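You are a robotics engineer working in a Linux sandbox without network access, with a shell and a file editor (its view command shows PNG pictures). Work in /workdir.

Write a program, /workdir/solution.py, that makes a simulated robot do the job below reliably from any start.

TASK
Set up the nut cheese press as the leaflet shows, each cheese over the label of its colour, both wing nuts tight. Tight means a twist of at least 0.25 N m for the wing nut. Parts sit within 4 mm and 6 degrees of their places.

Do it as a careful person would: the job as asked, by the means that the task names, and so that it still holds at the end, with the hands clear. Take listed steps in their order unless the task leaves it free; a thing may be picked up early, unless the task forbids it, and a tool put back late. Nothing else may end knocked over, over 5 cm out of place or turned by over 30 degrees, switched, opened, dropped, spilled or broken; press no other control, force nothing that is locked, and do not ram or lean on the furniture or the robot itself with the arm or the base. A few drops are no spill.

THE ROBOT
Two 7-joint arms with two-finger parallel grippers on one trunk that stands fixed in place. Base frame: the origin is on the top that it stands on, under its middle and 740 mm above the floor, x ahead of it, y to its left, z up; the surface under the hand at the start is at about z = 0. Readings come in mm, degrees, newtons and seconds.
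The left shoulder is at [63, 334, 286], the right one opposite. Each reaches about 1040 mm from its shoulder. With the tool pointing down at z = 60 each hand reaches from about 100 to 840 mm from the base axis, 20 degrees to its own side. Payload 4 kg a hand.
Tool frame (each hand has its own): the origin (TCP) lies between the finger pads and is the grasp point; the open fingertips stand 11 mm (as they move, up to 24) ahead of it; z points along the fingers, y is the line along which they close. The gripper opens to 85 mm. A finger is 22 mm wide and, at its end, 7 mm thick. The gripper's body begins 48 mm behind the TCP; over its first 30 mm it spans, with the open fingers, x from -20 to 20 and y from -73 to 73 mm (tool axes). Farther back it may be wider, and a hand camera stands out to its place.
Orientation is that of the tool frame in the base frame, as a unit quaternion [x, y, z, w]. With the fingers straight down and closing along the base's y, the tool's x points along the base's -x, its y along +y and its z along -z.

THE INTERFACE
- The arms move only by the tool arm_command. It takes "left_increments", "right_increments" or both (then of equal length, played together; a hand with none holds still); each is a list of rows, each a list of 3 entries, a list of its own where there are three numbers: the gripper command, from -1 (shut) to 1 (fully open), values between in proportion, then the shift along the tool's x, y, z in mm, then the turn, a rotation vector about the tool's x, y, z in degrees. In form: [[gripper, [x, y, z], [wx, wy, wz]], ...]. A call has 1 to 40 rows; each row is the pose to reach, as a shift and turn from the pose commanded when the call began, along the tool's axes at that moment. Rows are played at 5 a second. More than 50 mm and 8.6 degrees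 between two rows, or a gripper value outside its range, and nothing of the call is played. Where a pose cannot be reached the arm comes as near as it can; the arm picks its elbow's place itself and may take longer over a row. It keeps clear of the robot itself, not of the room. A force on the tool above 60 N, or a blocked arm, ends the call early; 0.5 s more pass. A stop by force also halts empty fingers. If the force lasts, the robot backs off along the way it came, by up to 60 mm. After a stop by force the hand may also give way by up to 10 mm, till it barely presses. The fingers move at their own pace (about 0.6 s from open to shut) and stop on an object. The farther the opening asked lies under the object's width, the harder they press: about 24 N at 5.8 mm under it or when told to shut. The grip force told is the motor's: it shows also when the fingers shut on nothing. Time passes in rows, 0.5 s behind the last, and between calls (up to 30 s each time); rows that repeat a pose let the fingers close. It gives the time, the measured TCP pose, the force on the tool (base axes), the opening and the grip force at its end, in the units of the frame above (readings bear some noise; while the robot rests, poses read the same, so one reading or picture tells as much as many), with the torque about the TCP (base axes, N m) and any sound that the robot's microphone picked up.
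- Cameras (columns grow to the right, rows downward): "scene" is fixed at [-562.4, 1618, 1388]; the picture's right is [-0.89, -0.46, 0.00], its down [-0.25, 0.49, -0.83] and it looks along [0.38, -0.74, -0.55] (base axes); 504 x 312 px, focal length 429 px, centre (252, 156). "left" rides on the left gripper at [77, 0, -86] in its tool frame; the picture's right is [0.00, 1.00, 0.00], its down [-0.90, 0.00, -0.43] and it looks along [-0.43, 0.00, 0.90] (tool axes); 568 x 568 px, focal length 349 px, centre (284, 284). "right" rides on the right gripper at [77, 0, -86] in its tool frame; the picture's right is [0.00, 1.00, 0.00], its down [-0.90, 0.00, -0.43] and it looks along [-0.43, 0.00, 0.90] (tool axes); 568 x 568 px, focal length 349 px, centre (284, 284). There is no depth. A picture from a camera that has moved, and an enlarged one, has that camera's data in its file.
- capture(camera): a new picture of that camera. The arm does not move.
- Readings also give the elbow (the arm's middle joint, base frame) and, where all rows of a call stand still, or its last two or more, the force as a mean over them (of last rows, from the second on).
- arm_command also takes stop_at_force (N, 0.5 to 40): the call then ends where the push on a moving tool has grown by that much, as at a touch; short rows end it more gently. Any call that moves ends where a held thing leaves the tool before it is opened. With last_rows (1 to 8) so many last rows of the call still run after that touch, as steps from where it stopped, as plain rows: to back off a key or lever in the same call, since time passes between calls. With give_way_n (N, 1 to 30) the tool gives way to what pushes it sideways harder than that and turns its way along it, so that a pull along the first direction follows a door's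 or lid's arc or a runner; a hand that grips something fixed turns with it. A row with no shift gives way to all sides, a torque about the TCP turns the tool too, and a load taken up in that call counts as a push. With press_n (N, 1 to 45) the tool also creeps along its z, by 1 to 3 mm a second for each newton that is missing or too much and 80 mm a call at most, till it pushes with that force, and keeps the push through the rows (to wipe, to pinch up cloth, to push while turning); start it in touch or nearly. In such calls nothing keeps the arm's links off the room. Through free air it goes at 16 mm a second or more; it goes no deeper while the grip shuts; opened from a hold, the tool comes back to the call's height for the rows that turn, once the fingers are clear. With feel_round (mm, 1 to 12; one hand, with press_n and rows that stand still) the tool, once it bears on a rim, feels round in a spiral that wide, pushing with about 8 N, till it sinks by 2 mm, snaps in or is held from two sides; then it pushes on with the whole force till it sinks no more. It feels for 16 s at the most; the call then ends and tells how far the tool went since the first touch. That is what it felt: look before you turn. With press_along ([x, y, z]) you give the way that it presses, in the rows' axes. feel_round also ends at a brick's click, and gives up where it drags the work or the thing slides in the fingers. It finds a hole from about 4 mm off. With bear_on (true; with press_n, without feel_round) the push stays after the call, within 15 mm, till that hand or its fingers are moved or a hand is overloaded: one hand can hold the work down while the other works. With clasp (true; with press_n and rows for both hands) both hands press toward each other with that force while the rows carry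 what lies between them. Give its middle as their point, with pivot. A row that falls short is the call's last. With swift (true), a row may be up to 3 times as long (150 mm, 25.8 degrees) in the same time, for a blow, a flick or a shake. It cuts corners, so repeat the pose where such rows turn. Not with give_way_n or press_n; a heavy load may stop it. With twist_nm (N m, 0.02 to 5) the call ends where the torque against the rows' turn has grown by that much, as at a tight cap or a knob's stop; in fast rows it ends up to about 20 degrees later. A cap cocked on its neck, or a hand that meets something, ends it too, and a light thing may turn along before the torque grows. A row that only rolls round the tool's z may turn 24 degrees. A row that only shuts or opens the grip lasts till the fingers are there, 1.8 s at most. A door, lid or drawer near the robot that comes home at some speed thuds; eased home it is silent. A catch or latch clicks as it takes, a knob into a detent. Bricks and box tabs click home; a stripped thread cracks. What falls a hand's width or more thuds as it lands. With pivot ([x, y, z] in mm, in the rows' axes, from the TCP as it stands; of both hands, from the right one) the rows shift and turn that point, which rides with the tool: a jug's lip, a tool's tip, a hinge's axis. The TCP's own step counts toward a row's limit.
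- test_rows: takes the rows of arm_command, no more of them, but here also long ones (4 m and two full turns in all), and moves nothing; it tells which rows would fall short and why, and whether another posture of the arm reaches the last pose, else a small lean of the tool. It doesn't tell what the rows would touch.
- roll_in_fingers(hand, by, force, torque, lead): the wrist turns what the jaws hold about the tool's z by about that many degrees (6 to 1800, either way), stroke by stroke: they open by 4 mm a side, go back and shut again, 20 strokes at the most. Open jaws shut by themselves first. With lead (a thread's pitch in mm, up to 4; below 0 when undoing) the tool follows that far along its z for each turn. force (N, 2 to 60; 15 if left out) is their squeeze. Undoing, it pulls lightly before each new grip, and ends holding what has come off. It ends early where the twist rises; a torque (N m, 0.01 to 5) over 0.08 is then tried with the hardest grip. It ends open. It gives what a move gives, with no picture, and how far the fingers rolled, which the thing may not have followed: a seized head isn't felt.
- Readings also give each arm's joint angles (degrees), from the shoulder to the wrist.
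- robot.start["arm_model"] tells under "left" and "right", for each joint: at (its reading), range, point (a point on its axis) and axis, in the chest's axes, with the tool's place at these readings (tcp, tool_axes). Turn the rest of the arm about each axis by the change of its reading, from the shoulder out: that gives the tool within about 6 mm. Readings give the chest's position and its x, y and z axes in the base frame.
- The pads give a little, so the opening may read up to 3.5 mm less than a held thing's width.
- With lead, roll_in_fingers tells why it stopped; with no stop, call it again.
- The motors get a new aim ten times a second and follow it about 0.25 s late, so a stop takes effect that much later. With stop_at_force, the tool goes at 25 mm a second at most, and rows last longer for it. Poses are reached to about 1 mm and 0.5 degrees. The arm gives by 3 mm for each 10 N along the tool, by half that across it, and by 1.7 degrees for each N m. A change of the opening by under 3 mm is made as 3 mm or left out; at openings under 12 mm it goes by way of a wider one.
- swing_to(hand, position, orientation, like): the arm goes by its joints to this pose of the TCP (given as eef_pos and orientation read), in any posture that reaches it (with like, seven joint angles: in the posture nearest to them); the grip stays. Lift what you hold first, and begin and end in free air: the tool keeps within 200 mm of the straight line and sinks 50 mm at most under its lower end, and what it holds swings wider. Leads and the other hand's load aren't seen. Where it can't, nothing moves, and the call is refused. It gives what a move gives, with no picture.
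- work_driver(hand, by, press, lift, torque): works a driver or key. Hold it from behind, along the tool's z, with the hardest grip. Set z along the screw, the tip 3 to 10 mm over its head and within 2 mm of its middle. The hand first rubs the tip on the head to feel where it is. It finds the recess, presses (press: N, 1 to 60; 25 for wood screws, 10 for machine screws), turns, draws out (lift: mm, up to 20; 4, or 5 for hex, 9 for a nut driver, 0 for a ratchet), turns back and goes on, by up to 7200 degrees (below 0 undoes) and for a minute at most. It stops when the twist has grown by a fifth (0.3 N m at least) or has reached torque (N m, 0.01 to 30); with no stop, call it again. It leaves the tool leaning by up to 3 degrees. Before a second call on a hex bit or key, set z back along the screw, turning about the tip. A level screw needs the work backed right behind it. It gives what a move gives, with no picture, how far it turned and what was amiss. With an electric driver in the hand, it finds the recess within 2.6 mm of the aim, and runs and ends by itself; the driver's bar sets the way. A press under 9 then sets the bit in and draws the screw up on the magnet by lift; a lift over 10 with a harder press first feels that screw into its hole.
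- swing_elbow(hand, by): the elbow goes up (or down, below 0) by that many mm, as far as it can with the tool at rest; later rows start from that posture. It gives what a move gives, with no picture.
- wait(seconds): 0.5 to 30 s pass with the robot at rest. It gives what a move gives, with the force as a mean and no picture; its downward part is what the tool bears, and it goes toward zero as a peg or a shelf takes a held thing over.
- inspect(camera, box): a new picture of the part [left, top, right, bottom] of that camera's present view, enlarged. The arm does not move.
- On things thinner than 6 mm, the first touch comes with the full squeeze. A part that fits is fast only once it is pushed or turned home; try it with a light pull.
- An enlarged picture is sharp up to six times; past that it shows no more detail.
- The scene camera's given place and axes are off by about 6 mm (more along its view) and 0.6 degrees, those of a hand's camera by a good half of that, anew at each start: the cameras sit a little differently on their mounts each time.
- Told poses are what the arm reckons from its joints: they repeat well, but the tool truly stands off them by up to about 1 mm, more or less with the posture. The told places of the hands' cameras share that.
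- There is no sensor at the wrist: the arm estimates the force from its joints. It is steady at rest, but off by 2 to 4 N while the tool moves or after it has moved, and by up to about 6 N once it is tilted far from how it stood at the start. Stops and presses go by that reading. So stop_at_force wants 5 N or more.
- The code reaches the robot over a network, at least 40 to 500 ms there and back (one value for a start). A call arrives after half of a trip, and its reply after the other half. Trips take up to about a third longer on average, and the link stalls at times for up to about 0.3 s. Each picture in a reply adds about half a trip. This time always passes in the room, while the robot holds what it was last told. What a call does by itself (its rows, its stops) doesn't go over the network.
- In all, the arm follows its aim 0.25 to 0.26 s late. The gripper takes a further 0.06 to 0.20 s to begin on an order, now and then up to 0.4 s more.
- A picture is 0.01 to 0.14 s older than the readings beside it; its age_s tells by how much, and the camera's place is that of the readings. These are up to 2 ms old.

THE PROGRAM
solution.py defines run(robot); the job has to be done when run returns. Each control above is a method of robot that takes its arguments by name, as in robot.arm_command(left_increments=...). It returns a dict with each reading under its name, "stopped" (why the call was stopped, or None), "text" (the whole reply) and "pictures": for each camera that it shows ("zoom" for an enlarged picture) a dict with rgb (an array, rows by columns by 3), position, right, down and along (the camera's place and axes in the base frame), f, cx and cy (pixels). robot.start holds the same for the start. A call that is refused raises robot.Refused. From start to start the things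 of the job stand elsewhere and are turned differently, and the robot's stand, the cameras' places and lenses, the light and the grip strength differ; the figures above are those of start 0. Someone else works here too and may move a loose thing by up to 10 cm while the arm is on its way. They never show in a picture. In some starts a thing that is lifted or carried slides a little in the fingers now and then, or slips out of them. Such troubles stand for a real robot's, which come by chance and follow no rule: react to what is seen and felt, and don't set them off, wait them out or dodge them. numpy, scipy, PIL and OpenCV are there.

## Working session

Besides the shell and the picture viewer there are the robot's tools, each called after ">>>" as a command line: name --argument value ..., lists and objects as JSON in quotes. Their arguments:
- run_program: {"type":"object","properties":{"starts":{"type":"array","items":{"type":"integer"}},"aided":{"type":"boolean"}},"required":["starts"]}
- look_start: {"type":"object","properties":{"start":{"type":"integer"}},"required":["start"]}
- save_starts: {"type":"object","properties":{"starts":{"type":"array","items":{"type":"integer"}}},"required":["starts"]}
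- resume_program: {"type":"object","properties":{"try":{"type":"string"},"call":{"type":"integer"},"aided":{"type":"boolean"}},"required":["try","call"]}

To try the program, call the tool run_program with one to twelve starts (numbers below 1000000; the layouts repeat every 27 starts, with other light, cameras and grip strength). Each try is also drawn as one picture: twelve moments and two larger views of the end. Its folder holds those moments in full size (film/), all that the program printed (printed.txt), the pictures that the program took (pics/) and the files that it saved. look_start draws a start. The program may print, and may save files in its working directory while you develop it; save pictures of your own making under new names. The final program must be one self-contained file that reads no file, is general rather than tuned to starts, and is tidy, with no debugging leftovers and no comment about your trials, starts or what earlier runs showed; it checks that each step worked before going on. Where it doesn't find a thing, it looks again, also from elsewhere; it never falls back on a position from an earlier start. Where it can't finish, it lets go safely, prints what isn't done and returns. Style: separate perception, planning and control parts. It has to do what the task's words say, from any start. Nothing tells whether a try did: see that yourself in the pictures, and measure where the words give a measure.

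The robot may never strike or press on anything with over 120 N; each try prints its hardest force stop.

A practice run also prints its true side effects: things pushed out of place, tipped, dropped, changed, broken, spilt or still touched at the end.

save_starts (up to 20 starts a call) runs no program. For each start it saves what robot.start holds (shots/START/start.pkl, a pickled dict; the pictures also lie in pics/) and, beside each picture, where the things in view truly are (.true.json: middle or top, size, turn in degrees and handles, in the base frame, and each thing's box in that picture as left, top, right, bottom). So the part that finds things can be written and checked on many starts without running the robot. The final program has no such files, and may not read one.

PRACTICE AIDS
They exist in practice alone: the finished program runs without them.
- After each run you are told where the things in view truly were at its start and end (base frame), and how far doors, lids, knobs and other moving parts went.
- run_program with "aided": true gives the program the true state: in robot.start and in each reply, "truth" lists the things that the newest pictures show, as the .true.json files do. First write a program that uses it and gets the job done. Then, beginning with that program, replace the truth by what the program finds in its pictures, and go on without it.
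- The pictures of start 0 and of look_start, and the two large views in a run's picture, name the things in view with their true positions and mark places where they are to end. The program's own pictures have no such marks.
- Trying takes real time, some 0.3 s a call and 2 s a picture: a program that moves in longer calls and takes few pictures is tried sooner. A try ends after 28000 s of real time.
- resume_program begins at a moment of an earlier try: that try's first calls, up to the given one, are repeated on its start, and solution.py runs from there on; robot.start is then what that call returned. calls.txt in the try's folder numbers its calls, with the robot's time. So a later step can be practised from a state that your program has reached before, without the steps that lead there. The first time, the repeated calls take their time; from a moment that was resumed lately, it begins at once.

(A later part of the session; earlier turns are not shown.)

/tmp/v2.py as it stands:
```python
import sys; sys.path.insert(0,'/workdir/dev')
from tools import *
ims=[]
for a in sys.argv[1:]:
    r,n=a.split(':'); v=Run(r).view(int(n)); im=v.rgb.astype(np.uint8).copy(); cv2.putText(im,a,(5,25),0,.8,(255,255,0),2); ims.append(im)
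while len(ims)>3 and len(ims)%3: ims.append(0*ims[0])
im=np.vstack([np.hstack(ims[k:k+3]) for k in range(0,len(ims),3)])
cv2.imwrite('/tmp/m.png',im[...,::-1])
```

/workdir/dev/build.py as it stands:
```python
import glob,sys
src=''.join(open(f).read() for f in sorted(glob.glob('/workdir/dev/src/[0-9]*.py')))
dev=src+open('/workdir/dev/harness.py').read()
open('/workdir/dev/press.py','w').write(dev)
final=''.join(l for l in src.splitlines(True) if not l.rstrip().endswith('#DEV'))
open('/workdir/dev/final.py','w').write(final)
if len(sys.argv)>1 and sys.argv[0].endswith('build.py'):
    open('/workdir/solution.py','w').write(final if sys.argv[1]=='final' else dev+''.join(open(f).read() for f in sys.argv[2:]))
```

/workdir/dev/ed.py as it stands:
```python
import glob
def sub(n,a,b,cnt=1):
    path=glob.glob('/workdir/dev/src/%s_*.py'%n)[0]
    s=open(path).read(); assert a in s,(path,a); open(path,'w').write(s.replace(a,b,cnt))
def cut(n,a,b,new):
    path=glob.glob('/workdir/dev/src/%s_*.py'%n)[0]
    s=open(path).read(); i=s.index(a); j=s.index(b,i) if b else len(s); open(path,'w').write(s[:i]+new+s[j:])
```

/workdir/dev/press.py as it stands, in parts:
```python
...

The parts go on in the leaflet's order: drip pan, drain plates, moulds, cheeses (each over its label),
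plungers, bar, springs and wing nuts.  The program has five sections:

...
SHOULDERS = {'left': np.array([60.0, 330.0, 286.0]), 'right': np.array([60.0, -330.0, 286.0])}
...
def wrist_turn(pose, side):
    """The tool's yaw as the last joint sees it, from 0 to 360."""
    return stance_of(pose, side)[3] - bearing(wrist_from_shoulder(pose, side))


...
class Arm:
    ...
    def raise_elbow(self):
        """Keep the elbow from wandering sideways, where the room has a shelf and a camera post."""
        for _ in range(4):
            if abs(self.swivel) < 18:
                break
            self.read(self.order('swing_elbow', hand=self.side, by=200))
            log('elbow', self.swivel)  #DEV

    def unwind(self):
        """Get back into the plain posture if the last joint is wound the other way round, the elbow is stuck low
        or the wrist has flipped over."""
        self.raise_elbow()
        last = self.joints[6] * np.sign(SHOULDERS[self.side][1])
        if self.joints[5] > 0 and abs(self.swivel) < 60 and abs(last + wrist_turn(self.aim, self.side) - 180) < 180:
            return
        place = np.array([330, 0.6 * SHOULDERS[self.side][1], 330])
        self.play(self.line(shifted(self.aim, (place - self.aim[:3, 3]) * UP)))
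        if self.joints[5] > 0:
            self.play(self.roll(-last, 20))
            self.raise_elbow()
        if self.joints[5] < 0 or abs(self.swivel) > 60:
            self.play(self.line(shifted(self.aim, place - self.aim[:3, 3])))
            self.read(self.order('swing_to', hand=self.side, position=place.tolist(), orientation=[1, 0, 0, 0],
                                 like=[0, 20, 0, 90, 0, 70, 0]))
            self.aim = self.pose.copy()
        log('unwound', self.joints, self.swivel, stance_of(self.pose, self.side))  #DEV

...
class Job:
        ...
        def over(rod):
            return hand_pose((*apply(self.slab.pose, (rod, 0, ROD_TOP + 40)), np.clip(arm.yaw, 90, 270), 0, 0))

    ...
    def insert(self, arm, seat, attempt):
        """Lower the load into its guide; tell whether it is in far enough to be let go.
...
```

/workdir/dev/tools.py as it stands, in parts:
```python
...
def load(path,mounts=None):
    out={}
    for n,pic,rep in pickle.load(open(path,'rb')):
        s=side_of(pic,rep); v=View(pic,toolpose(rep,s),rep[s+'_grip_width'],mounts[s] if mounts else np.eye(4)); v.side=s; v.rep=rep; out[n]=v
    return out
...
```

```bash
cd /workdir; cat > /tmp/e3.py <<'EOF'
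import sys; sys.path.insert(0,'/workdir/dev')
from ed import *
sub(6,'''        """Get back into the plain posture if the last joint is wound the other way round, the elbow is stuck low
        or the wrist has flipped over."""
        self.raise_elbow()
        last = self.joints[6] * np.sign(SHOULDERS[self.side][1])
        if self.joints[5] > 0 and abs(self.swivel) < 60 and abs(last + wrist_turn(self.aim, self.side) - 180) < 180:
            return
''','''        """Get back into the plain posture if the last joint is wound the other way round, the elbow is stuck low
        or the shoulder or the wrist has flipped over."""
        flipped = self.joints[1] < -5 or self.joints[5] < 0
        self.raise_elbow()
        last = self.joints[6] * np.sign(SHOULDERS[self.side][1])
        if not flipped and abs(self.swivel) < 60 and abs(last + wrist_turn(self.aim, self.side) - 180) < 180:
            return
''')
sub(6,'''        if self.joints[5] < 0 or abs(self.swivel) > 60:
''','''        if flipped or abs(self.swivel) > 60:
''')
EOF
python /tmp/e3.py; echo "_CAP = 75" > dev/cap.py; python dev/build.py dev dev/cap.py
grep -H " held " runs/*/log.txt | sed 's/drip pan/pan/; s/drain plate/plate/; s/wing nut/nut/; s/[][]/ /g' | awk '$4>0.42 && ($5>4||$5<-4||$7>6)' | cut -c6-150; python /tmp/v2.py 039_start118:20 039_start118:26 039_start118:38
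```

```text
009_start0/log.txt:#101    r t=204.2 n=1   272.6 -233.1   39.7  210.1   -3.2    5.2  e  -0.27 -0.17 -0.78   -0.2  0.   0.2  w 42.00 0.10 F   1.  
009_start10/log.txt:#125    r t=263.8 n=1   273.5 -403.    41.3  224.8   -8.5    8.4  e   0.18 -0.18  0.44    0.1 -0.   0.3  w 44.10 7.20 F  -0.5
009_start10/log.txt:#126    r t=265.1 n=16   273.9 -402.2   77.   224.8   -8.6    8.1  e  -102.22 -369.47  -51.6    -0.1 -0.3 -0.7  w 42.00 0.10 
009_start15/log.txt:#32    l t=82.6 n=2  345.6 -20.8  45.3 269.7   6.7   0.4  e   0.5  3.4 -2.8    0.5  0.4 -0.5  w 76.00 41.90 F   0.3  0.3 -0.9
009_start15/log.txt:#40    l t=99.0 n=22  347.7 -74.5 148.6 138.3   0.3  -0.2  e   2.69 12.75 79.3    0.3 0.  3.3  w 0.00 31.80 F  -1.   1.1  0.4
009_start9/log.txt:#96    l t=165.2 n=17  264.2 280.5 149.2 156.3   4.7  10.5  e  -89.4  234.35  50.7    -0.4 -0.3 36.8  w 0.00 18.50 F   0.7 -0.
010_start10/log.txt:#171    r t=364.9 n=15   471.6 -149.1   63.8  270.6   -0.2   -0.1  e    63.63 -113.28 -132.65   -0.2  0.2 -0.2  w 0.00 35.20 
010_start10/log.txt:#171 MISHAP stopped in row 7 (right hand): the held thing left the tool; the commanded pose is now the measured one
010_start10/log.txt:#195    r t=416.8 n=10   393.5 -219.7  132.   157.    -0.2    0.   e   30.18 -58.95 -76.74   -0.2 -0.2 -8.6  w 12.30 0.00 F  
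010_start10/log.txt:#195 MISHAP stopped in row 6 (right hand): the held thing left the tool; the commanded pose is now the measured one
010_start10/log.txt:#293    r t=683.0 n=1  372.   81.1 196.3 142.8   0.2   0.2  e  -0.38 -0.36 -0.26   -0.   0.2 -0.1  w 0.00 33.30 F  -1.5 -1.1 
010_start15/log.txt:#24    l t=66.7 n=20  370.4 -32.3  62.3 269.7  -0.1  -0.1  e  25.05 -0.34  4.5    -0.1 -0.2 -0.2  w 69.50 0.00 F  -0.7  0.  -
010_start15/log.txt:#24 MISHAP stopped in row 19 (left hand): the held thing left the tool; the commanded pose is now the measured one
010_start16/log.txt:#37    l t=90.4 n=16  436.2  -1.9  82.  225.4   0.2  -0.4  e  60.24 83.14 10.      0.1 -0.3 -0.   w 40.00 0.10 F   1.  -0.7 -
010_start16/log.txt:#37 MISHAP stopped in row 13 (left hand): the held thing left the tool; the commanded pose is now the measured one
010_start16/log.txt:#171 held plunger 0.65  0.29 0.26 7.35    0.57  0.15 -0.    | err  -0.2  0.3  0.   tilt 0
010_start17/log.txt:#34    l t=82.3 n=2  343.9 -31.2  39.2 268.5   2.1  -0.   e  -1.5  2.4 -2.5    1.3  0.3 -1.4  w 76.40 26.40 F  -1.7 -0.7  3.2
010_start17/log.txt:#111 held cheese 0.58   0.57 -0.23  6.95    0.16 -0.27 -0.    | err  -0.1  0.3 -0.5  tilt 0
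010_start3/log.txt:#55    l t=115.1 n=16  342.8 -20.7  78.1 150.3   0.3   0.1  e  -1.07  0.57  6.7     0.2 -0.1 -0.1  w 38.90 0.10 F  -0.8 -0.7 -
010_start3/log.txt:#55 MISHAP stopped in row 16 (left hand): the held thing left the tool; the commanded pose is now the measured one
010_start5/log.txt:#34    l t=86.7 n=2  352.3 -33.9  39.1 267.4   1.2   0.4  e   1.3  2.5 -3.1    0.7  0.6 -0.4  w 75.90 24.20 F  -0.4  0.1 -0.7 
010_start9/log.txt:#153    r t=277.9 n=2  352.4 -82.  113.2 300.1   0.2  -0.1  e    1.9  -1.1 -19.6    0.3 -0.3 -0.1  w 21.60 16.30 F  -0.6 -0.4 
010_start9/log.txt:#155 held plunger 0.53  -2.62 -0.39  6.63   -0.34 -0.19  0.    | err  -1.6  1.8  1.7  tilt 0
011_start15/log.txt:#36    l t=98.5 n=24  345.  -84.5  82.8 135.    0.4  -0.   e  -0.14  0.69  7.3     0.3 -0.1 -0.2  w 40.80 0.20 F   0.1  0.6 -
011_start15/log.txt:#36 MISHAP stopped in row 24 (left hand): the held thing left the tool; the commanded pose is now the measured one
011_start15/log.txt:#210    r t=468.7 n=2   337.4 -134.7  179.   164.8   -1.9  -15.4  e   -3.4   0.6 -13.3   0.4 0.8 0.1  w 15.60 19.70 F   1.8 -
011_start15/log.txt:#217    r t=488.6 n=2   340.4 -135.   152.7  164.6   -2.8  -13.6  e   -1.2   0.8 -39.4   -0.4  2.6 -0.3  w 15.60 19.60 F  0.1
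011_start15/log.txt:#238    r t=529.5 n=2  343.8  97.  145.8 165.1  -0.4  -2.4  e   -2.3   1.6 -40.6   -0.3 -0.6 -0.   w 16.00 18.90 F  -1.4 -0.5
011_start18/log.txt:#212 held spring 0.63  -8.31 -0.03  7.58   11.24  6.5   0.03  | err    0.5  -9.3 -22.2  tilt 17
011_start18/log.txt:#214    r t=399.3 n=2  355.  104.2 140.5 268.   11.1  -0.6  e    0.1  -1.4 -40.1   -2.  -0.3 -0.5  w 15.60 11.60 F   1.  -0.1
011_start20/log.txt:#25 held pan 0.60  0.21 0.02 9.53   0.02 3.08 0.01  | err  0.9 1.7 1.   tilt 5
011_start20/log.txt:#32    l t=77.2 n=20  362.5 -23.9 170.2 271.7  11.1   0.4  e   -63.25 -299.26  116.14   -7.9 -0.2  2.2  w 71.20 0.00 F  0.  0
011_start20/log.txt:#83    l t=201.2 n=3  319.2 252.2  53.9 180.  -12.3  12.8  e  -27.13   2.64   0.03   -0.3  0.6 -0.2  w 40.30 0.00 F   1.7 -0.
011_start20/log.txt:#83 MISHAP stopped in row 3 (left hand): the held thing left the tool; the commanded pose is now the measured one
011_start20/log.txt:#260    r t=523.1 n=21   543.7 -382.8   40.4  268.5    0.5   10.3  e   292.73 -347.79  -11.04   -0.5 -1.8 -1.6  w 0.00 16.80 
011_start20/log.txt:#260 MISHAP stopped in row 1 (right hand): the held thing left the tool; the commanded pose is now the measured one
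011_start20/log.txt:#397    r t=867.0 n=17   420.6 -378.7  230.5  299.9    0.1   -0.2  e  0.6 1.3 0.5    0.1 -0.2 -0.1  w 0.00 20.00 F  -0.7  1.7
011_start9/log.txt:#217    r t=395.4 n=2   356.  -129.1  172.4  195.2    0.    -1.2  e    3.1   0.9 -10.    -0.4  0.7  0.4  w 15.60 13.90 F  -0.3
011_start9/log.txt:#234 held spring 0.50  -2.42  0.    8.27   -4.48  7.79  0.03  | err   -5.2  -0.4 -20.7  tilt 22
011_start9/log.txt:#238 held spring 0.66  -3.77 -0.08  6.18    0.01 -0.02 -0.    | err   -1.    1.6 -27.1  tilt 8
011_start9/log.txt:#311    r t=622.9 n=16   419.7 -360.7  218.3  300.1   -0.1    0.1  e   -0.3  19.3 -11.7   -0.1  0.1  0.1  w 0.00 28.20 F   0.6
012_start13/log.txt:#35    l t=92.2 n=2  356.3 -20.3  40.  271.5   7.6   0.3  e   0.46  1.19 -2.8     0.2  0.  -0.4  w 76.00 25.20 F  -1.   0.7 -
012_start13/log.txt:#44    l t=106.2 n=15  371.6 186.3  61.6 238.    0.    0.   e   14.75 268.92 -14.4     0.  -0.1 11.7  w 39.10 0.10 F  -0.4  1
012_start13/log.txt:#44 MISHAP stopped in row 3 (left hand): the held thing left the tool; the commanded pose is now the measured one
012_start19/log.txt:#57    l t=129.8 n=4  382.2 -14.3  62.4 153.8   0.2   0.2  e   0.92  0.13 10.69    0.   0.1 -0.1  w 38.40 0.10 F  0.  0.  0.5
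012_start20/log.txt:#129    r t=242.0 n=14   333.9 -367.7   97.8  209.7    0.     0.   e    86.83 -251.29   39.6     0.3 -0.8 -0.   w 17.90 0.10 
012_start20/log.txt:#129 MISHAP stopped in row 5 (right hand): the held thing left the tool; the commanded pose is now the measured one
012_start26/log.txt:#155    r t=312.8 n=16   239.4 -243.    71.5  197.1   -3.8   11.5  e  -138.97 -232.31  -66.8    -0.4 -0.  -3.4  w 17.60 0.10 
012_start26/log.txt:#155 MISHAP stopped in row 5 (right hand): the held thing left the tool; the commanded pose is now the measured one
012_start26/log.txt:#283    r t=575.1 n=40   418.5 -394.1   57.    98.3   -0.1   -0.2  e    32.9  -505.   -150.31    -0.2  -0.1 132.9  w 0.00 20.
012_start26/log.txt:#283 MISHAP stopped in row 4 (right hand): the held thing left the tool; the commanded pose is now the measured one
013_start27/log.txt:#213    r t=490.3 n=18   437.7 -110.5   93.1  342.3   -0.2    0.   e    30.96 -212.72 -118.32    -0.2   0.1 -10.5  w 12.50 0.
013_start27/log.txt:#213 MISHAP stopped in row 8 (right hand): the held thing left the tool; the commanded pose is now the measured one
013_start28/log.txt:#207    r t=380.0 n=2   346.2 -135.5  176.9  194.1    0.2   -2.2  e  -2.52 -0.34 -5.8    -0.3 -0.4 -0.8  w 15.60 15.30 F  -2.
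013_start31/log.txt:#201    r t=465.8 n=2  344.8 -19.9 126.6 270.2   4.    0.1  e   -1.72  -1.98 -55.      1.3  0.2 -0.4  w 31.90 43.70 F  -0.9  
013_start31/log.txt:#208    r t=484.6 n=2  344.  -18.2 142.8 270.1  -3.6  -0.   e   -0.62  -1.25 -38.3    -4.4  0.2  0.8  w 31.90 43.50 F  0.6 1.
013_start31/log.txt:#221    r t=513.4 n=2  343.8 -17.3 125.7 269.8  -3.3  -0.1  e   -1.64  -1.98 -49.1    -2.3  0.1  0.2  w 31.90 42.90 F   0.2 -
013_start34/log.txt:#71    l t=154.3 n=19  421.1  44.4 116.8  45.    0.3   0.1  e  76.38 -0.54 41.58   0.1 0.1 0.1  w 40.50 0.10 F  -0.4 -0.9 -1.
013_start34/log.txt:#71 MISHAP stopped in row 13 (left hand): the held thing left the tool; the commanded pose is now the measured one
013_start34/log.txt:#208    r t=413.6 n=2  345.9 -19.6 127.  269.8  -2.8   0.1  e   -0.74  -1.11 -54.7    -2.9 -0.  -0.1  w 32.00 32.40 F  -0.4 -
013_start35/log.txt:#195    r t=425.1 n=2  345.  -19.8 127.  270.    5.5   0.2  e   -2.26  -2.22 -54.4     3.1  0.  -0.3  w 31.90 37.90 F  -1.5  
013_start35/log.txt:#202    r t=441.1 n=2  344.5 -23.6 158.  270.2  14.2  -0.5  e    0.75  -4.18 -23.5     7.2 -0.7  0.6  w 31.90 37.80 F  -0.4 -
013_start35/log.txt:#209    r t=457.1 n=2  344.4 -23.4 155.6 270.1  14.5  -0.6  e   -0.25  -5.5  -25.6     6.6 -0.8 -0.4  w 31.90 37.80 F  -1.3  
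013_start36/log.txt:#144    r t=406.8 n=9   329.9 -289.4  107.5  229.    -9.8    8.4  e    7.9  -45.94  39.29   -0.2 -0.1  4.4  w 16.70 0.10 F   
013_start36/log.txt:#144 MISHAP stopped in row 7 (right hand): the held thing left the tool; the commanded pose is now the measured one
013_start36/log.txt:#240 held plunger 0.57  1.25 0.52 7.41    0.49 -0.    0.    | err  0.7 0.7 0.1  tilt 1
013_start36/log.txt:#276    r t=950.3 n=2  352.1  52.5 112.9 105.5  -0.4  -0.1  e   1.32  3.77 -9.5    -0.4 -0.2  0.5  w 21.70 10.50 F   0.4 -0.2
013_start36/log.txt:#315    r t=1035.9 n=2  347.9 -15.  127.5 270.    0.2  -0.6  e   -1.56  -1.44 -16.8     0.  -0.6  0.   w 31.90 26.60 F  0.7 0
014_start40/log.txt:#38    r t=112.0 n=37  254.9  26.8  48.3 258.9  -6.6 -37.3  e    9.93 -64.83   2.34   -56.6  18.2  71.3  w 12.00 0.10 F   2.1
014_start40/log.txt:#38 MISHAP stopped in row 22 (right hand): the held thing left the tool; the commanded pose is now the measured one
014_start41/log.txt:#52    r t=127.0 n=34   419.2 -399.4   49.2  257.     3.5    1.   e    -0.85 -121.37    3.32     5.1 -63.3 136.5  w 0.00 32.3
014_start41/log.txt:#52 DRILL failed stopped in row 5 (right hand): the held thing left the tool; the commanded pose is now the measured one
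022_start40/log.txt:#48 held spring 0.52  -7.12  4.04 12.57    -8.91  -1.72 -14.02  | err   -4.1  -5.  -15.   tilt 90
024_start51/log.txt:#188    r t=343.4 n=2  344.8  11.4 126.9 270.6   6.8  -0.1  e  -0.45 -0.76 -6.1     3.9 -0.1  0.   w 32.00 37.90 F  -0.3 -1.4
024_start52/log.txt:#59    l t=148.7 n=18  428.5 318.9  52.8 146.2   0.1   0.4  e   84.19 272.75 -22.5     0.3  0.5 10.5  w 40.30 0.00 F   0.8 -0
024_start52/log.txt:#59 MISHAP stopped in row 5 (left hand): the held thing left the tool; the commanded pose is now the measured one
024_start52/log.txt:#225    r t=532.9 n=2   346.9 -137.   140.   165.5   -0.3   -1.6  e   -0.88  -0.27 -45.9    0.1 0.1 0.4  w 15.50 12.60 F  -0.
024_start52/log.txt:#283    r t=693.3 n=2  342.2  97.4 180.  324.   -3.6  -7.1  e  -0.76  0.56 -1.63    0.1 -2.5 -1.4  w 17.20 39.60 F   5.   1.7
024_start56/log.txt:#37    l t=92.0 n=16  401.  174.4  60.3 237.8  -0.1   0.1  e   10.32 266.05 -14.2    -0. -0.  7.  w 40.00 0.10 F   1.5 -1.1  
024_start56/log.txt:#37 MISHAP stopped in row 4 (left hand): the held thing left the tool; the commanded pose is now the measured one
024_start56/log.txt:#93 held mould 0.51   2.63  0.23 13.67   -0.56  0.56  0.    | err  -0.5 -0.1 -0.3  tilt 3
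024_start58/log.txt:#52    l t=120.7 n=16  423.  162.4  60.4 210.1  -0.2  -0.1  e   77.94 182.04 -13.9    -0.3  0.1 -0.1  w 41.30 0.00 F  -0.6  0
024_start58/log.txt:#52 MISHAP stopped in row 7 (left hand): the held thing left the tool; the commanded pose is now the measured one
024_start58/log.txt:#120 held cheese 0.54   0.23 -0.13  6.08    0.18 -0.31 -0.    | err  -1.  -0.2 -0.8  tilt 0
024_start58/log.txt:#164 held plunger 0.67  -0.89 -0.64 15.21    0.49 -0.28  0.    | err  -1.2  0.2 -0.2  tilt 1
024_start61/log.txt:#212    r t=418.1 n=2   344.5 -135.7  143.4  165.1    0.2    0.1  e   -2.56   1.32 -43.3     0.2 -0.1 -0.   w 15.70 14.00 F  
025_start22/log.txt:#126    r t=285.5 n=8  294.8 -82.8 132.8 235.1   0.1  -0.1  e  -71.8   -1.75   6.2     0.1 -0.4 -1.6  w 40.30 0.10 F  -1.5 -2
025_start22/log.txt:#126 MISHAP stopped in row 4 (right hand): the held thing left the tool; the commanded pose is now the measured one
025_start25/log.txt:#236    r t=633.8 n=8  498.8 -80.7  53.5 219.5  -4.4 -15.3  e   38.44 -43.77   1.94   -14.1  -5.2 -22.4  w 11.60 0.10 F   0.8
025_start25/log.txt:#236 MISHAP stopped in row 3 (right hand): the held thing left the tool; the commanded pose is now the measured one
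025_start25/log.txt:#265    r t=763.8 n=24  464.9 -21.1  51.6 204.  -24.5   7.   e   8.18 63.55  3.61   15.9 79.8 73.8  w 11.90 0.00 F  -1.3 -0.3
025_start25/log.txt:#265 MISHAP stopped in row 3 (right hand): the held thing left the tool; the commanded pose is now the measured one
025_start38/log.txt:#243 held spring 0.47  -5.98  0.45  7.55   -0.29 -0.   -0.    | err  -0.7 -0.8 -9.7  tilt 91
037_start100/log.txt:#181    r t=370.1 n=2  377.1  21.7 127.8 273.2  -3.   -2.4  e   -0.01   0.19 -12.4    -3.4  0.4 -0.1  w 31.90 41.80 F  0.7 0
037_start104/log.txt:#195    r t=376.6 n=2  384.   20.8 127.1 264.3  -2.7   0.3  e   -1.32   0.17 -13.7    -2.7  0.3 -0.2  w 32.00 31.60 F   0.5 
037_start105/log.txt:#214 held plunger 0.59   0.42 -0.2  15.99    1.08  0.62 -0.    
037_start105/log.txt:#253    r t=630.6 n=32   428.3 -234.1   55.2  230.2  -24.2   -2.4  e   -33.61 -161.2     6.67    11.6  90.3 107.5  w 12.00 0
037_start105/log.txt:#253 MISHAP stopped in row 3 (right hand): the held thing left the tool; the commanded pose is now the measured one
037_start107/log.txt:#214 held cheese 0.44  4.62 1.5  8.31   11.22 -5.59  0.05  
037_start107/log.txt:#218    r t=741.3 n=4  379.6 -77.7 111.8 245.4  -8.    9.3  e  -0.15 -0.14  4.03   -0.1 -0.1  0.1  w 40.40 0.90 F   1.5 -0.1
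037_start107/log.txt:#270 held cheese 0.57  -5.82  0.2   4.8    -9.58  9.55  0.35  
037_start110/log.txt:#215    r t=450.9 n=12   415.4 -229.8   99.4  286.3    0.1   -0.1  e     2.88  -86.47 -108.59    -0.2  -0.1 -12.7  w 0.00 26
037_start110/log.txt:#215 MISHAP stopped in row 8 (right hand): the held thing left the tool; the commanded pose is now the measured one
037_start110/log.txt:#228    r t=508.1 n=15   393.7 -267.5   50.5  188.5    3.2    0.   e  63.78 11.78  0.33   -15.8 -24.8  65.7  w 35.20 0.00 F 
037_start110/log.txt:#228 MISHAP stopped in row 3 (right hand): the held thing left the tool; the commanded pose is now the measured one
037_start111/log.txt:#133    r t=304.5 n=18   238.2 -155.7   62.3  244.6   -9.7    4.4  e  -108.63 -206.97  -66.1      1.4  -0.4 -25.1  w 40.00 0
037_start111/log.txt:#133 MISHAP stopped in row 9 (right hand): the held thing left the tool; the commanded pose is now the measured one
037_start111/log.txt:#167 held plunger 0.68  0.1  0.27 9.29    0.94  0.53 -0.    
039_start115/log.txt:#183    r t=368.5 n=20   281.4 -209.7   84.6  120.8   10.3    5.9  e   -65.99 -251.2   -43.8    -0.1 -0.1  1.   w 39.90 0.10
039_start115/log.txt:#183 MISHAP stopped in row 10 (right hand): the held thing left the tool; the commanded pose is now the measured one
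039_start115/log.txt:#248    r t=502.9 n=2  345.3  14.7 127.1 269.5  -0.3   0.2  e   -1.59  -0.31 -53.8    -0.3 -0.1 -0.1  w 32.00 36.00 F   0.  
039_start118/log.txt:#26 held pan 0.57  30.74 -0.02  2.91   -1.12 -1.31 -0.12  
039_start119/log.txt:#49    l t=130.5 n=17  435.7 138.9  69.4 209.    0.2   0.2  e   88.   160.04  -6.     0.2 0.1 0.8  w 40.40 0.00 F  -0.5  1.2
039_start119/log.txt:#49 MISHAP stopped in row 8 (left hand): the held thing left the tool; the commanded pose is now the measured one
039_start122/log.txt:#194    r t=402.7 n=2  345.5  14.9 127.  269.4  -0.2   0.   e   -0.31   0.05 -17.4    -0.4  0.2 -0.5  w 32.00 30.10 F  -1.8 
039_start123/log.txt:#50    l t=113.7 n=16  349.8 -17.5  90.7 210.   -0.   -0.   e   4.57  3.09 15.6     0.1 -0.2  0.3  w 40.20 0.00 F   0.1  0.3
039_start123/log.txt:#50 MISHAP stopped in row 15 (left hand): the held thing left the tool; the commanded pose is now the measured one
```

>>> resume_program --try "039_start115" --call 1

```text
start 115: the program ran to its end; ended at 93 s after 33 calls; force stops 0; side effects: pr pan is still touched; picture: runs/040_start115/film.png
truly, at the start (base frame, mm): press slab middle [345.0, -20.0, 78.0], turned -90.0 degrees; drip pan middle [445.0, 294.0, 13.0], turned -87.0 degrees; drain plate middle [351.0, 374.0, 11.0], turned -87.0 degrees; cheese mould middle [264.0, 369.0, 28.0], turned -87.0 degrees; paprika nut cheese middle [270.0, -320.0, 16.0], turned -90.0 degrees; press plunger middle [348.0, -235.0, 24.0], turned -90.0 degrees; drain plate middle [355.0, 289.0, 11.0], turned -87.0 degrees; cheese mould middle [268.0, 284.0, 28.0], turned -87.0 degrees; plain nut cheese middle [270.0, -405.0, 16.0], turned -90.0 degrees; press plunger middle [348.0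, -320.0, 24.0], turned -90.0 degrees; drain plate middle [360.0, 204.0, 11.0], turned -87.0 degrees; cheese mould middle [273.0, 199.0, 28.0], turned -87.0 degrees; herb nut cheese middle [270.0, -235.0, 16.0], turned -90.0 degrees; press plunger middle [348.0, -405.0, 24.0], turned -90.0 degrees; press bar middle [480.0, -320.0, 24.0], turned -90.0 degrees; press spring middle [500.0, -108.0, 15.0], turned 31.0 degrees
truly, at the end (base frame, mm): press slab middle [345.0, -23.0, 78.0], turned -91.0 degrees; drip pan middle [91.0, -213.0, 99.0], turned 131.0 degrees; drain plate middle [351.0, 374.0, 11.0], turned -87.0 degrees; cheese mould middle [264.0, 369.0, 28.0], turned -87.0 degrees; paprika nut cheese middle [270.0, -320.0, 16.0], turned -90.0 degrees; press plunger middle [348.0, -235.0, 24.0], turned -90.0 degrees; drain plate middle [355.0, 289.0, 11.0], turned -87.0 degrees; cheese mould middle [268.0, 284.0, 28.0], turned -87.0 degrees; plain nut cheese middle [270.0, -405.0, 16.0], turned -90.0 degrees; press plunger middle [348.0, -320.0, 24.0], turned -90.0 degrees; drain plate middle [360.0, 204.0, 11.0], turned -87.0 degrees; cheese mould middle [273.0, 199.0, 28.0], turned -87.0 degrees; herb nut cheese middle [270.0, -235.0, 16.0], turned -90.0 degrees; press plunger middle [348.0, -405.0, 24.0], turned -90.0 degrees; press bar middle [480.0, -320.0, 24.0], turned -90.0 degrees; press spring middle [418.0, -270.0, 19.0], turned -90.0 degrees
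 1473, in travel
    stopped = arm.play(route, [arm.opening] * min(2, len(route) - 1) + [opening] * max(1, len(route) - 2))
  File "solution.py", line 1329, in play
    reply = self.order('arm_command', **{f'{self.side}_increments': rows}, **guards)
  File "solution.py", line 1291, in order
    return getattr(self.robot, control)(**arguments)
           ~~~~~~~~~~~~~~~~~~~~~~~~~~~~^^^^^^^^^^^^^
  File "solution.py", line 1964, in call
    if (r.get('time_s') or 0) > _CAP: raise RuntimeError('time cap')
                                      ^^^^^^^^^^^^^^^^^^^^^^^^^^^^^^
RuntimeError: time cap
```

View /tmp/m.png

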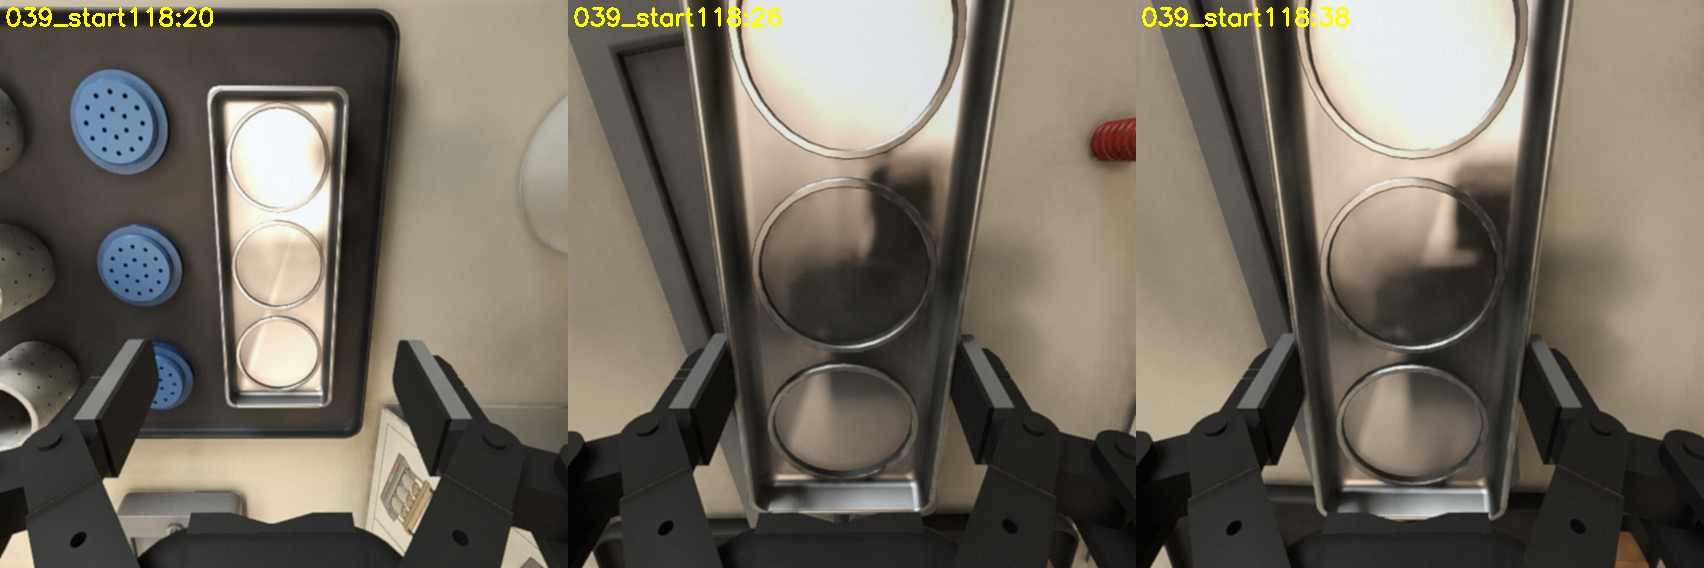

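```bash
cd /workdir; ls runs | tail -20; grep -v "peak\| find " runs/040_start115/log.txt | head -80
```

```text
037_start106
037_start107
037_start108
037_start109
037_start110
037_start111
038_start107
039_start112
039_start113
039_start114
039_start115
039_start116
039_start117
039_start118
039_start119
039_start120
039_start121
039_start122
039_start123
040_start115
#1    l t=2.6 n=1 [450.  -10.4 279.8   0.1  -0.1  10.1] e [ 0.  -0.4 -0.2] [-0.1  0.1  0.1] w 85.10 0.00 F [ 1.7 -0.7 -0.4] Tz 0.01 sw 11 q7 138 
#3    l t=5.2 n=8 [269.6 -20.  199.1   0.    0.1 -10. ] e [-0.4  0.  -0.9] [0.1 0.  0. ] w 85.10 0.00 F [ 1.7 -0.5 -1.8] Tz -0.18 sw 6 q7 101 
#5    l t=9.6 n=16 [410.8 280.5 264.6  90.2  -0.    0. ] e [ 0.8  0.5 -0.4] [-0.   0.   0.2] w 85.10 0.00 F [-1.3 -0.8  0.4] Tz -0.04 sw -1 q7 84 
#7    l t=13.4 n=14 [385.3 289.8 200.1 169.9   0.2  -0. ] e [ 0.3 -0.2  0.1] [ 0.2 -0.  -0.1] w 85.10 0.10 F [-0.4 -1.   1.4] Tz 0.03 sw -4 q7 9 
#9    l t=17.2 n=14 [350.8 280.8 134.9 249.8   0.1  -0.2] e [ 0.8  0.8 -0.1] [ 0.1 -0.2 -0.2] w 85.10 0.10 F [-0.4 -0.8  1.2] Tz 0.20 sw -8 q7 -66 
#10 mount [-1.76 -1.03  2.59] [-0.07 -0.21 -0.01] (0.82 0.78 0.85 0.90 0.92 0.88)
#10 tray 0.83 [359.86 288.85   0.  ] 3.12
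#11 elbow -20.82
#12 elbow -20.81
#13 elbow -20.81
#14 elbow -20.81
#15    r t=27.3 n=1 [ 376.  -392.4  330.3    0.1    0.    -0.1] e [ 0.1 -0.2  0.3] [ 0. -0. -0.] w 85.10 0.10 F [-1.2 -0.7  0.6] Tz -0.10 sw -23 q7 173 
#16    r t=31.1 n=10 [ 376.  -392.9  330.   185.8    0.1    0. ] e [ 0.1 -0.7  0. ] [0.1 0.1 0. ] w 85.10 0.10 F [-0.3 -0.8  0.1] Tz -0.14 sw 0 q7 19 
#17    r t=32.9 n=5 [ 330.  -197.9  329.8  186.    -0.1   -0. ] e [ 0.   0.1 -0.2] [-0.1  0.1  0.1] w 85.10 0.10 F [ 0.6 -1.6  0.2] Tz -0.03 sw 36 q7 12 
#18 unwound [ 25.6  -0.8   0.  103.1  -0.1  77.9 -25.3] -1.03 [ 330.   -198.2   330.2   180.34    0.11    0.23]
#19    r t=44.1 n=17 [ 419.6 -340.   264.9   69.6   -0.1   -0.1] e [-0.4  0.  -0.1] [-0.1 -0.1 -0.4] w 85.10 0.10 F [-1.5 -0.6  0.6] Tz -0.11 sw 2 q7 -105 
#21    r t=47.8 n=14 [ 419.4 -360.5  265.1  169.7    0.1   -0.5] e [-0.6 -0.5  0.1] [ 0.1 -0.5 -0.3] w 85.10 0.00 F [-0.8 -0.8  0.9] Tz -0.03 sw -0 q7 -4 
#23    r t=52.1 n=16 [ 379.4 -330.5  195.1  269.9   -0.2   -0.2] e [-0.6 -0.5  0.1] [-0.2 -0.2 -0.1] w 85.10 0.10 F [-0.5 -1.2  1.2] Tz -0.12 sw -2 q7 88 
#25    r t=55.5 n=12 [ 340.  -320.2  135.2  199.7   -0.2   -0. ] e [ 0.  -0.2  0.2] [-0.2 -0.  -0.3] w 85.10 0.00 F [ 1.1 -0.3  0.7] Tz -0.09 sw -1 q7 17 
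#26 mount [ 5.04 -4.11  2.88] [-0.31 -0.26 -0.58] (0.81 0.84 0.77 0.81 0.77 0.75)
#26 tray 0.84 [ 370.19 -320.46    0.  ] -179.88
#26 labels [[-0.14  0.44] [ 0.04  0.16] [ 0.49  0.44]] ([0.02 0.14] [0.49 0.64] [-0.14  0.48])
#26 ===== drip pan
#26 grasp drip pan 3.34 [443.51 292.05  25.13 273.92   5.99   0.41]
#27    l t=70.2 n=5 [444.9 292.3 131.9 273.8   6.    0.5] e [ 1.39  0.25 -0.51] [ 0.   0.1 -0.1] w 85.10 0.00 F [-0.1 -0.3  1.5] Tz 0.08 sw -16 q7 -87 
#28 follow drip pan 0.84 [444.21 293.93   4.  ] [0.8  0.36 0.  ]  93.10
#29    l t=71.9 n=2 [443.8 292.6  51.4 273.2   6.    0.3] e [ 0.9   0.44 -0.24] [ 0.  -0.   0.1] w 85.10 0.00 F [-1.2  1.2  0.4] Tz -0.13 sw -17 q7 -81 
#30    l t=73.8 n=6 [444.6 292.5  25.1 273.2   6.    0.2] e [ 1.21  0.53 -0.27] [ 0.  -0.2  0. ] w 85.10 0.00 F [ 0.6  0.5 -0.2] Tz 0.14 sw -16 q7 -80 stop_at_force
#31    l t=75.0 n=1 [444.6 292.7  25.2 273.2   5.9   0.2] e [ 1.21  0.73 -0.17] [-0.1 -0.1  0.1] w 75.90 28.20 F [-1.4 -0.5  0.1] Tz 0.14 sw -16 q7 -80 
#33 Traceback (most recent call last):  File "solution.py", line 1910, in run    job.assemble()    ~~~~~~~~~~~~^^  File "solution.py", line 1883, in assemble    pan, = self.install_each(PAN, [Seat(slab, (0, 0, 19), 4.2)])           ~~~~~~~~~~~~~~~~~^^^^^^^^^^^^^^^^^^^^^^^^^^^^^^^^^^^^  File "solution.py", line 1825, in install_each    self.install(min(loose, key=lambda thing: np.linalg.norm(thing.middle - seat.pose[:3, 3])), seat)    ~~~~~~~~~~~~^^^^^^^^^^^^^^^^^^^^^^^^^^^^^^^^^^^^^^^^^^^^^^^^^^^^^^^^^^^^^^^^^^^^^^^^^^^^^^^^^^^^^  File "solution.py", line 1805, in install    if self.attempt(part, seat, again=attempt > 0):       ~~~~~~~~~~~~^^^^^^^^^^^^^^^^^^^^^^^^^^^^^^^  File "solution.py", line 1797, in attempt    self.put(arm, seat)    ~~~~~~~~^^^^^^^^^^^  File "solution.py", line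 1728, in put    self.carry(arm, seat)    ~~~~~~~~~~^^^^^^^^^^^  File "solution.py", line 1634, in carry    self.travel(arm, shifted(tool @ rigid(ASIDE.get(part.shape, (0, 0, 0))), above * UP))    ~~~~~~~~~~~^^^^^^^^^^^^^^^^^^^^^^^^^^^^^^^^^^^^^^^^^^^^^^^^^^^^^^^^^^^^^^^^^^^^^^^^^^  File "solution.py", line 1473, in travel    stopped = arm.play(route, [arm.opening] * min(2, len(route) - 1) + [opening] * max(1, len(route) - 2))  File "solution.py", line 1329, in play    reply = self.order('arm_command', **{f'{self.side}_increments': rows}, **guards)  File "solution.py", line 1291, in order    return getattr(self.robot, control)(**arguments)           ~~~~~~~~~~~~~~~~~~~~~~~~~~~~^^^^^^^^^^^^^  File "solution.py", line 1964, in call    if (r.get('time_s') or 0) > _CAP: raise RuntimeError('time cap')                                      ^^^^^^^^^^^^^^^^^^^^^^^^^^^^^^RuntimeError: time capDuring handling of the above exception, another exception occurred:Traceback (most recent call last):  File "solution.py", line 1969, in run    try: _run(_Recorder(robot))         ~~~~^^^^^^^^^^^^^^^^^^  File "solution.py", line 1915, in run    job.stand_clear()    ~~~~~~~~~~~~~~~^^  File "solution.py", line 1900, in stand_clear    step(arm)    ~~~~^^^^^  File "solution.py", line 1751, in back_off    return self.set_aside(arm)           ~~~~~~~~~~~~~~^^^^^  File "solution.py", line 1742, in set_aside    self.travel(arm, shifted(tool, CLEARANCE * UP))    ~~~~~~~~~~~^^^^^^^^^^^^^^^^^^^^^^^^^^^^^^^^^^^^  File "solution.py", line 1473, in travel    stopped = arm.play(route, [arm.opening] * min(2, len(route) - 1) + [opening] * max(1, len(route) - 2))  File "solution.py", line 1329, in play    reply = self.order('arm_command', **{f'{self.side}_increments': rows}, **guards)  File "solution.py", line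 1291, in order    return getattr(self.robot, control)(**arguments)           ~~~~~~~~~~~~~~~~~~~~~~~~~~~~^^^^^^^^^^^^^  File "solution.py", line 1964, in call    if (r.get('time_s') or 0) > _CAP: raise RuntimeError('time cap')                                      ^^^^^^^^^^^^^^^^^^^^^^^^^^^^^^RuntimeError: time cap
#33 real 137 s
```

```bash
cd /workdir; cat dev/src/6_control.py
```

```text
# ======================================================================================= control

class Mishap(Exception):
    """A step went wrong and may be tried again."""


class Arm:
    """One arm with its gripper and camera.

    `pose` is the tool's measured pose and `aim` the commanded one.  While a part is in the hand, `load` is
    that part, `grip` how it was taken and `hold` the tool's pose in its frame.
    """

    def __init__(self, robot, side):
        self.robot, self.side = robot, side
        self.mount, self.opening, self.aim = np.eye(4), 85.0, np.eye(4)
        self.load = self.grip = self.hold = None
        self.read({**robot.start, 'stopped': None})

    def order(self, control, **arguments):
        try:
            return getattr(self.robot, control)(**arguments)
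        except self.robot.Refused as refusal:
            raise Mishap(f'the robot refuses: {refusal}') from None

    def read(self, reply, pressed=False):
        """Take in the readings.  A touch or a press leaves the commanded pose at the height reached."""
        def reading(name):
            return np.array(reply[f'{self.side}_{name}'], float)

        self.pose = rigid(reading('eef_pos'), Rotation.from_quat(reading('orientation')).as_rotvec(degrees=True))
        self.width, self.squeeze = float(reading('grip_width')), float(reading('gripper_force'))
        self.joints, self.swivel = reading('joint angles'), swivel_of(reading('elbow'), self.pose, self.side)
        self.force = reading('force')  #DEV
        stopped = reply['stopped'] or ''
        if stopped or pressed:
            self.aim = shifted(self.aim, (self.pose - self.aim)[2, 3] * UP)
        lag = inverse(self.aim) @ self.pose
        if 'measured' in stopped or np.linalg.norm(lag[:3, 3]) > 4.5 or np.linalg.norm(turn_of(lag)) > 1.5:
            self.aim = self.pose.copy()
        if self.load:
            self.load.pose = self.pose @ inverse(self.hold)

    @property
    def yaw(self):
        return stance_of(self.aim, self.side)[3]

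    @property
    def holding(self):
        return self.load is not None and -3.5 < self.width - self.grip.width < 4.5 and self.squeeze > 1

    def play(self, poses, openings=None, **guards):
        """Move through the poses, a row each.  Returns why the move was stopped, or None."""
        openings = np.broadcast_to(self.opening if openings is None else openings, len(poses))
        for first in range(0, len(poses), 40):
            batch = list(zip(poses, openings))[first:first + 40]
            steps = [(inverse(self.aim) @ pose, opening) for pose, opening in batch]
            rows = [[float(opening / 42.5 - 1), step[:3, 3].tolist(), turn_of(step).tolist()]
                    for step, opening in steps]
            reply = self.order('arm_command', **{f'{self.side}_increments': rows}, **guards)
            self.aim, self.opening = batch[-1]
            log_move(self, reply, len(rows), guards)  #DEV
            self.read(reply, 'press_n' in guards)
            if reply['stopped']:
                return reply['stopped']
        return None

    def line(self, goal, step=45):
        """Poses on the straight way to a goal that is turned but little from the aim."""
        stances = between([stance_of(self.aim, self.side), stance_of(goal, self.side)], step, 8)
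        return [hand_pose(stance) for stance in stances]

    def roll(self, by, step, shift=(0, 0, 0), sink=0.0):
        """Poses that shift the tool and then roll it clockwise about its own axis, while it goes on by `sink`."""
        parts = np.linspace(0, 1, int(np.ceil(abs(by) / step)) + 1)
        return [shifted(self.aim, shift) @ rigid(part * sink * UP, part * by * UP) for part in parts]

    def lower(self, depth, sideways=(0, 0), step=4):
        """Go down gently till something is felt or the depth is reached."""
        above = shifted(self.aim, (*sideways, 0))
        drops = np.linspace(0, depth, max(1, int(np.ceil(depth / step))) + 1)[1:]
        return self.play([shifted(above, -drop * UP) for drop in drops], stop_at_force=7)

    def feel_in(self, force, reach=3):
        """Feel round for the opening that the load has just missed, and push it in."""
        self.play([self.aim] * 2, press_n=force, press_along=(-self.aim[2, :3]).tolist(), feel_round=reach)

    def tug(self):
        """Pull lightly on the load; tell whether it is fast."""
        rest = self.aim
        fast = self.play([shifted(rest, lift * UP) for lift in range(1, 10)], stop_at_force=8) and self.holding
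        if fast:
            self.play([rest])
        return bool(fast)

    def close_on(self, part, grip):
        """Shut the fingers on the part; tell whether they hold it."""
        self.play([self.aim], grip.squeeze)
        hold = inverse(part.pose) @ self.pose
        self.load, self.grip = part, grip
        self.hold = hold @ rigid((0, apply(inverse(hold), part.shape.middle)[1] + grip.aside, 0))
        return self.holding

    def let_go(self, lift=55):
        opening, self.load = self.grip.release, None
        self.play([self.aim] + self.line(shifted(self.aim, lift * UP), 20), opening)

    def raise_elbow(self):
        """Keep the elbow from wandering sideways, where the room has a shelf and a camera post."""
        for _ in range(4):
            if abs(self.swivel) < 18:
                break
            self.read(self.order('swing_elbow', hand=self.side, by=200))
            log('elbow', self.swivel)  #DEV

    def unwind(self):
        """Get back into the plain posture if the last joint is wound the other way round, the elbow is stuck low
        or the shoulder or the wrist has flipped over."""
        flipped = self.joints[1] < -5 or self.joints[5] < 0
        self.raise_elbow()
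        last = self.joints[6] * np.sign(SHOULDERS[self.side][1])
        if not flipped and abs(self.swivel) < 60 and abs(last + wrist_turn(self.aim, self.side) - 180) < 180:
            return
        place = np.array([330, 0.6 * SHOULDERS[self.side][1], 330])
        self.play(self.line(shifted(self.aim, (place - self.aim[:3, 3]) * UP)))
        if self.joints[5] > 0:
            self.play(self.roll(-last, 20))
            self.raise_elbow()
        if flipped or abs(self.swivel) > 60:
            self.play(self.line(shifted(self.aim, place - self.aim[:3, 3])))
            self.read(self.order('swing_to', hand=self.side, position=place.tolist(), orientation=[1, 0, 0, 0],
                                 like=[0, 20, 0, 90, 0, 70, 0]))
            self.aim = self.pose.copy()
        log('unwound', self.joints, self.swivel, stance_of(self.pose, self.side))  #DEV

    def look(self):
        picture = self.order('capture', camera=self.side)['pictures'][self.side]
        return View(picture, self.pose, self.width, self.mount)
```

```bash
cd /workdir; python - <<'E'
import pickle
c=pickle.load(open('runs/040_start115/calls.pkl','rb'))
print(type(c),len(c))
for i,x in enumerate(c):
    try:
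        if isinstance(x,dict):
            r=x.get('reply',x)
        else:
            r=[y for y in x if isinstance(y,dict) and 'right_joint angles' in y][0]
        print(i,r['right_joint angles'])
    except Exception as e:
        print(i,'?',type(x),e)
E
```

```text
<class 'tuple'> 2
0 [104.2, -41.3, 67.1, 101.3, 37.7, 95.9, 141.2]
1 ? <class 'list'> list index out of range
```

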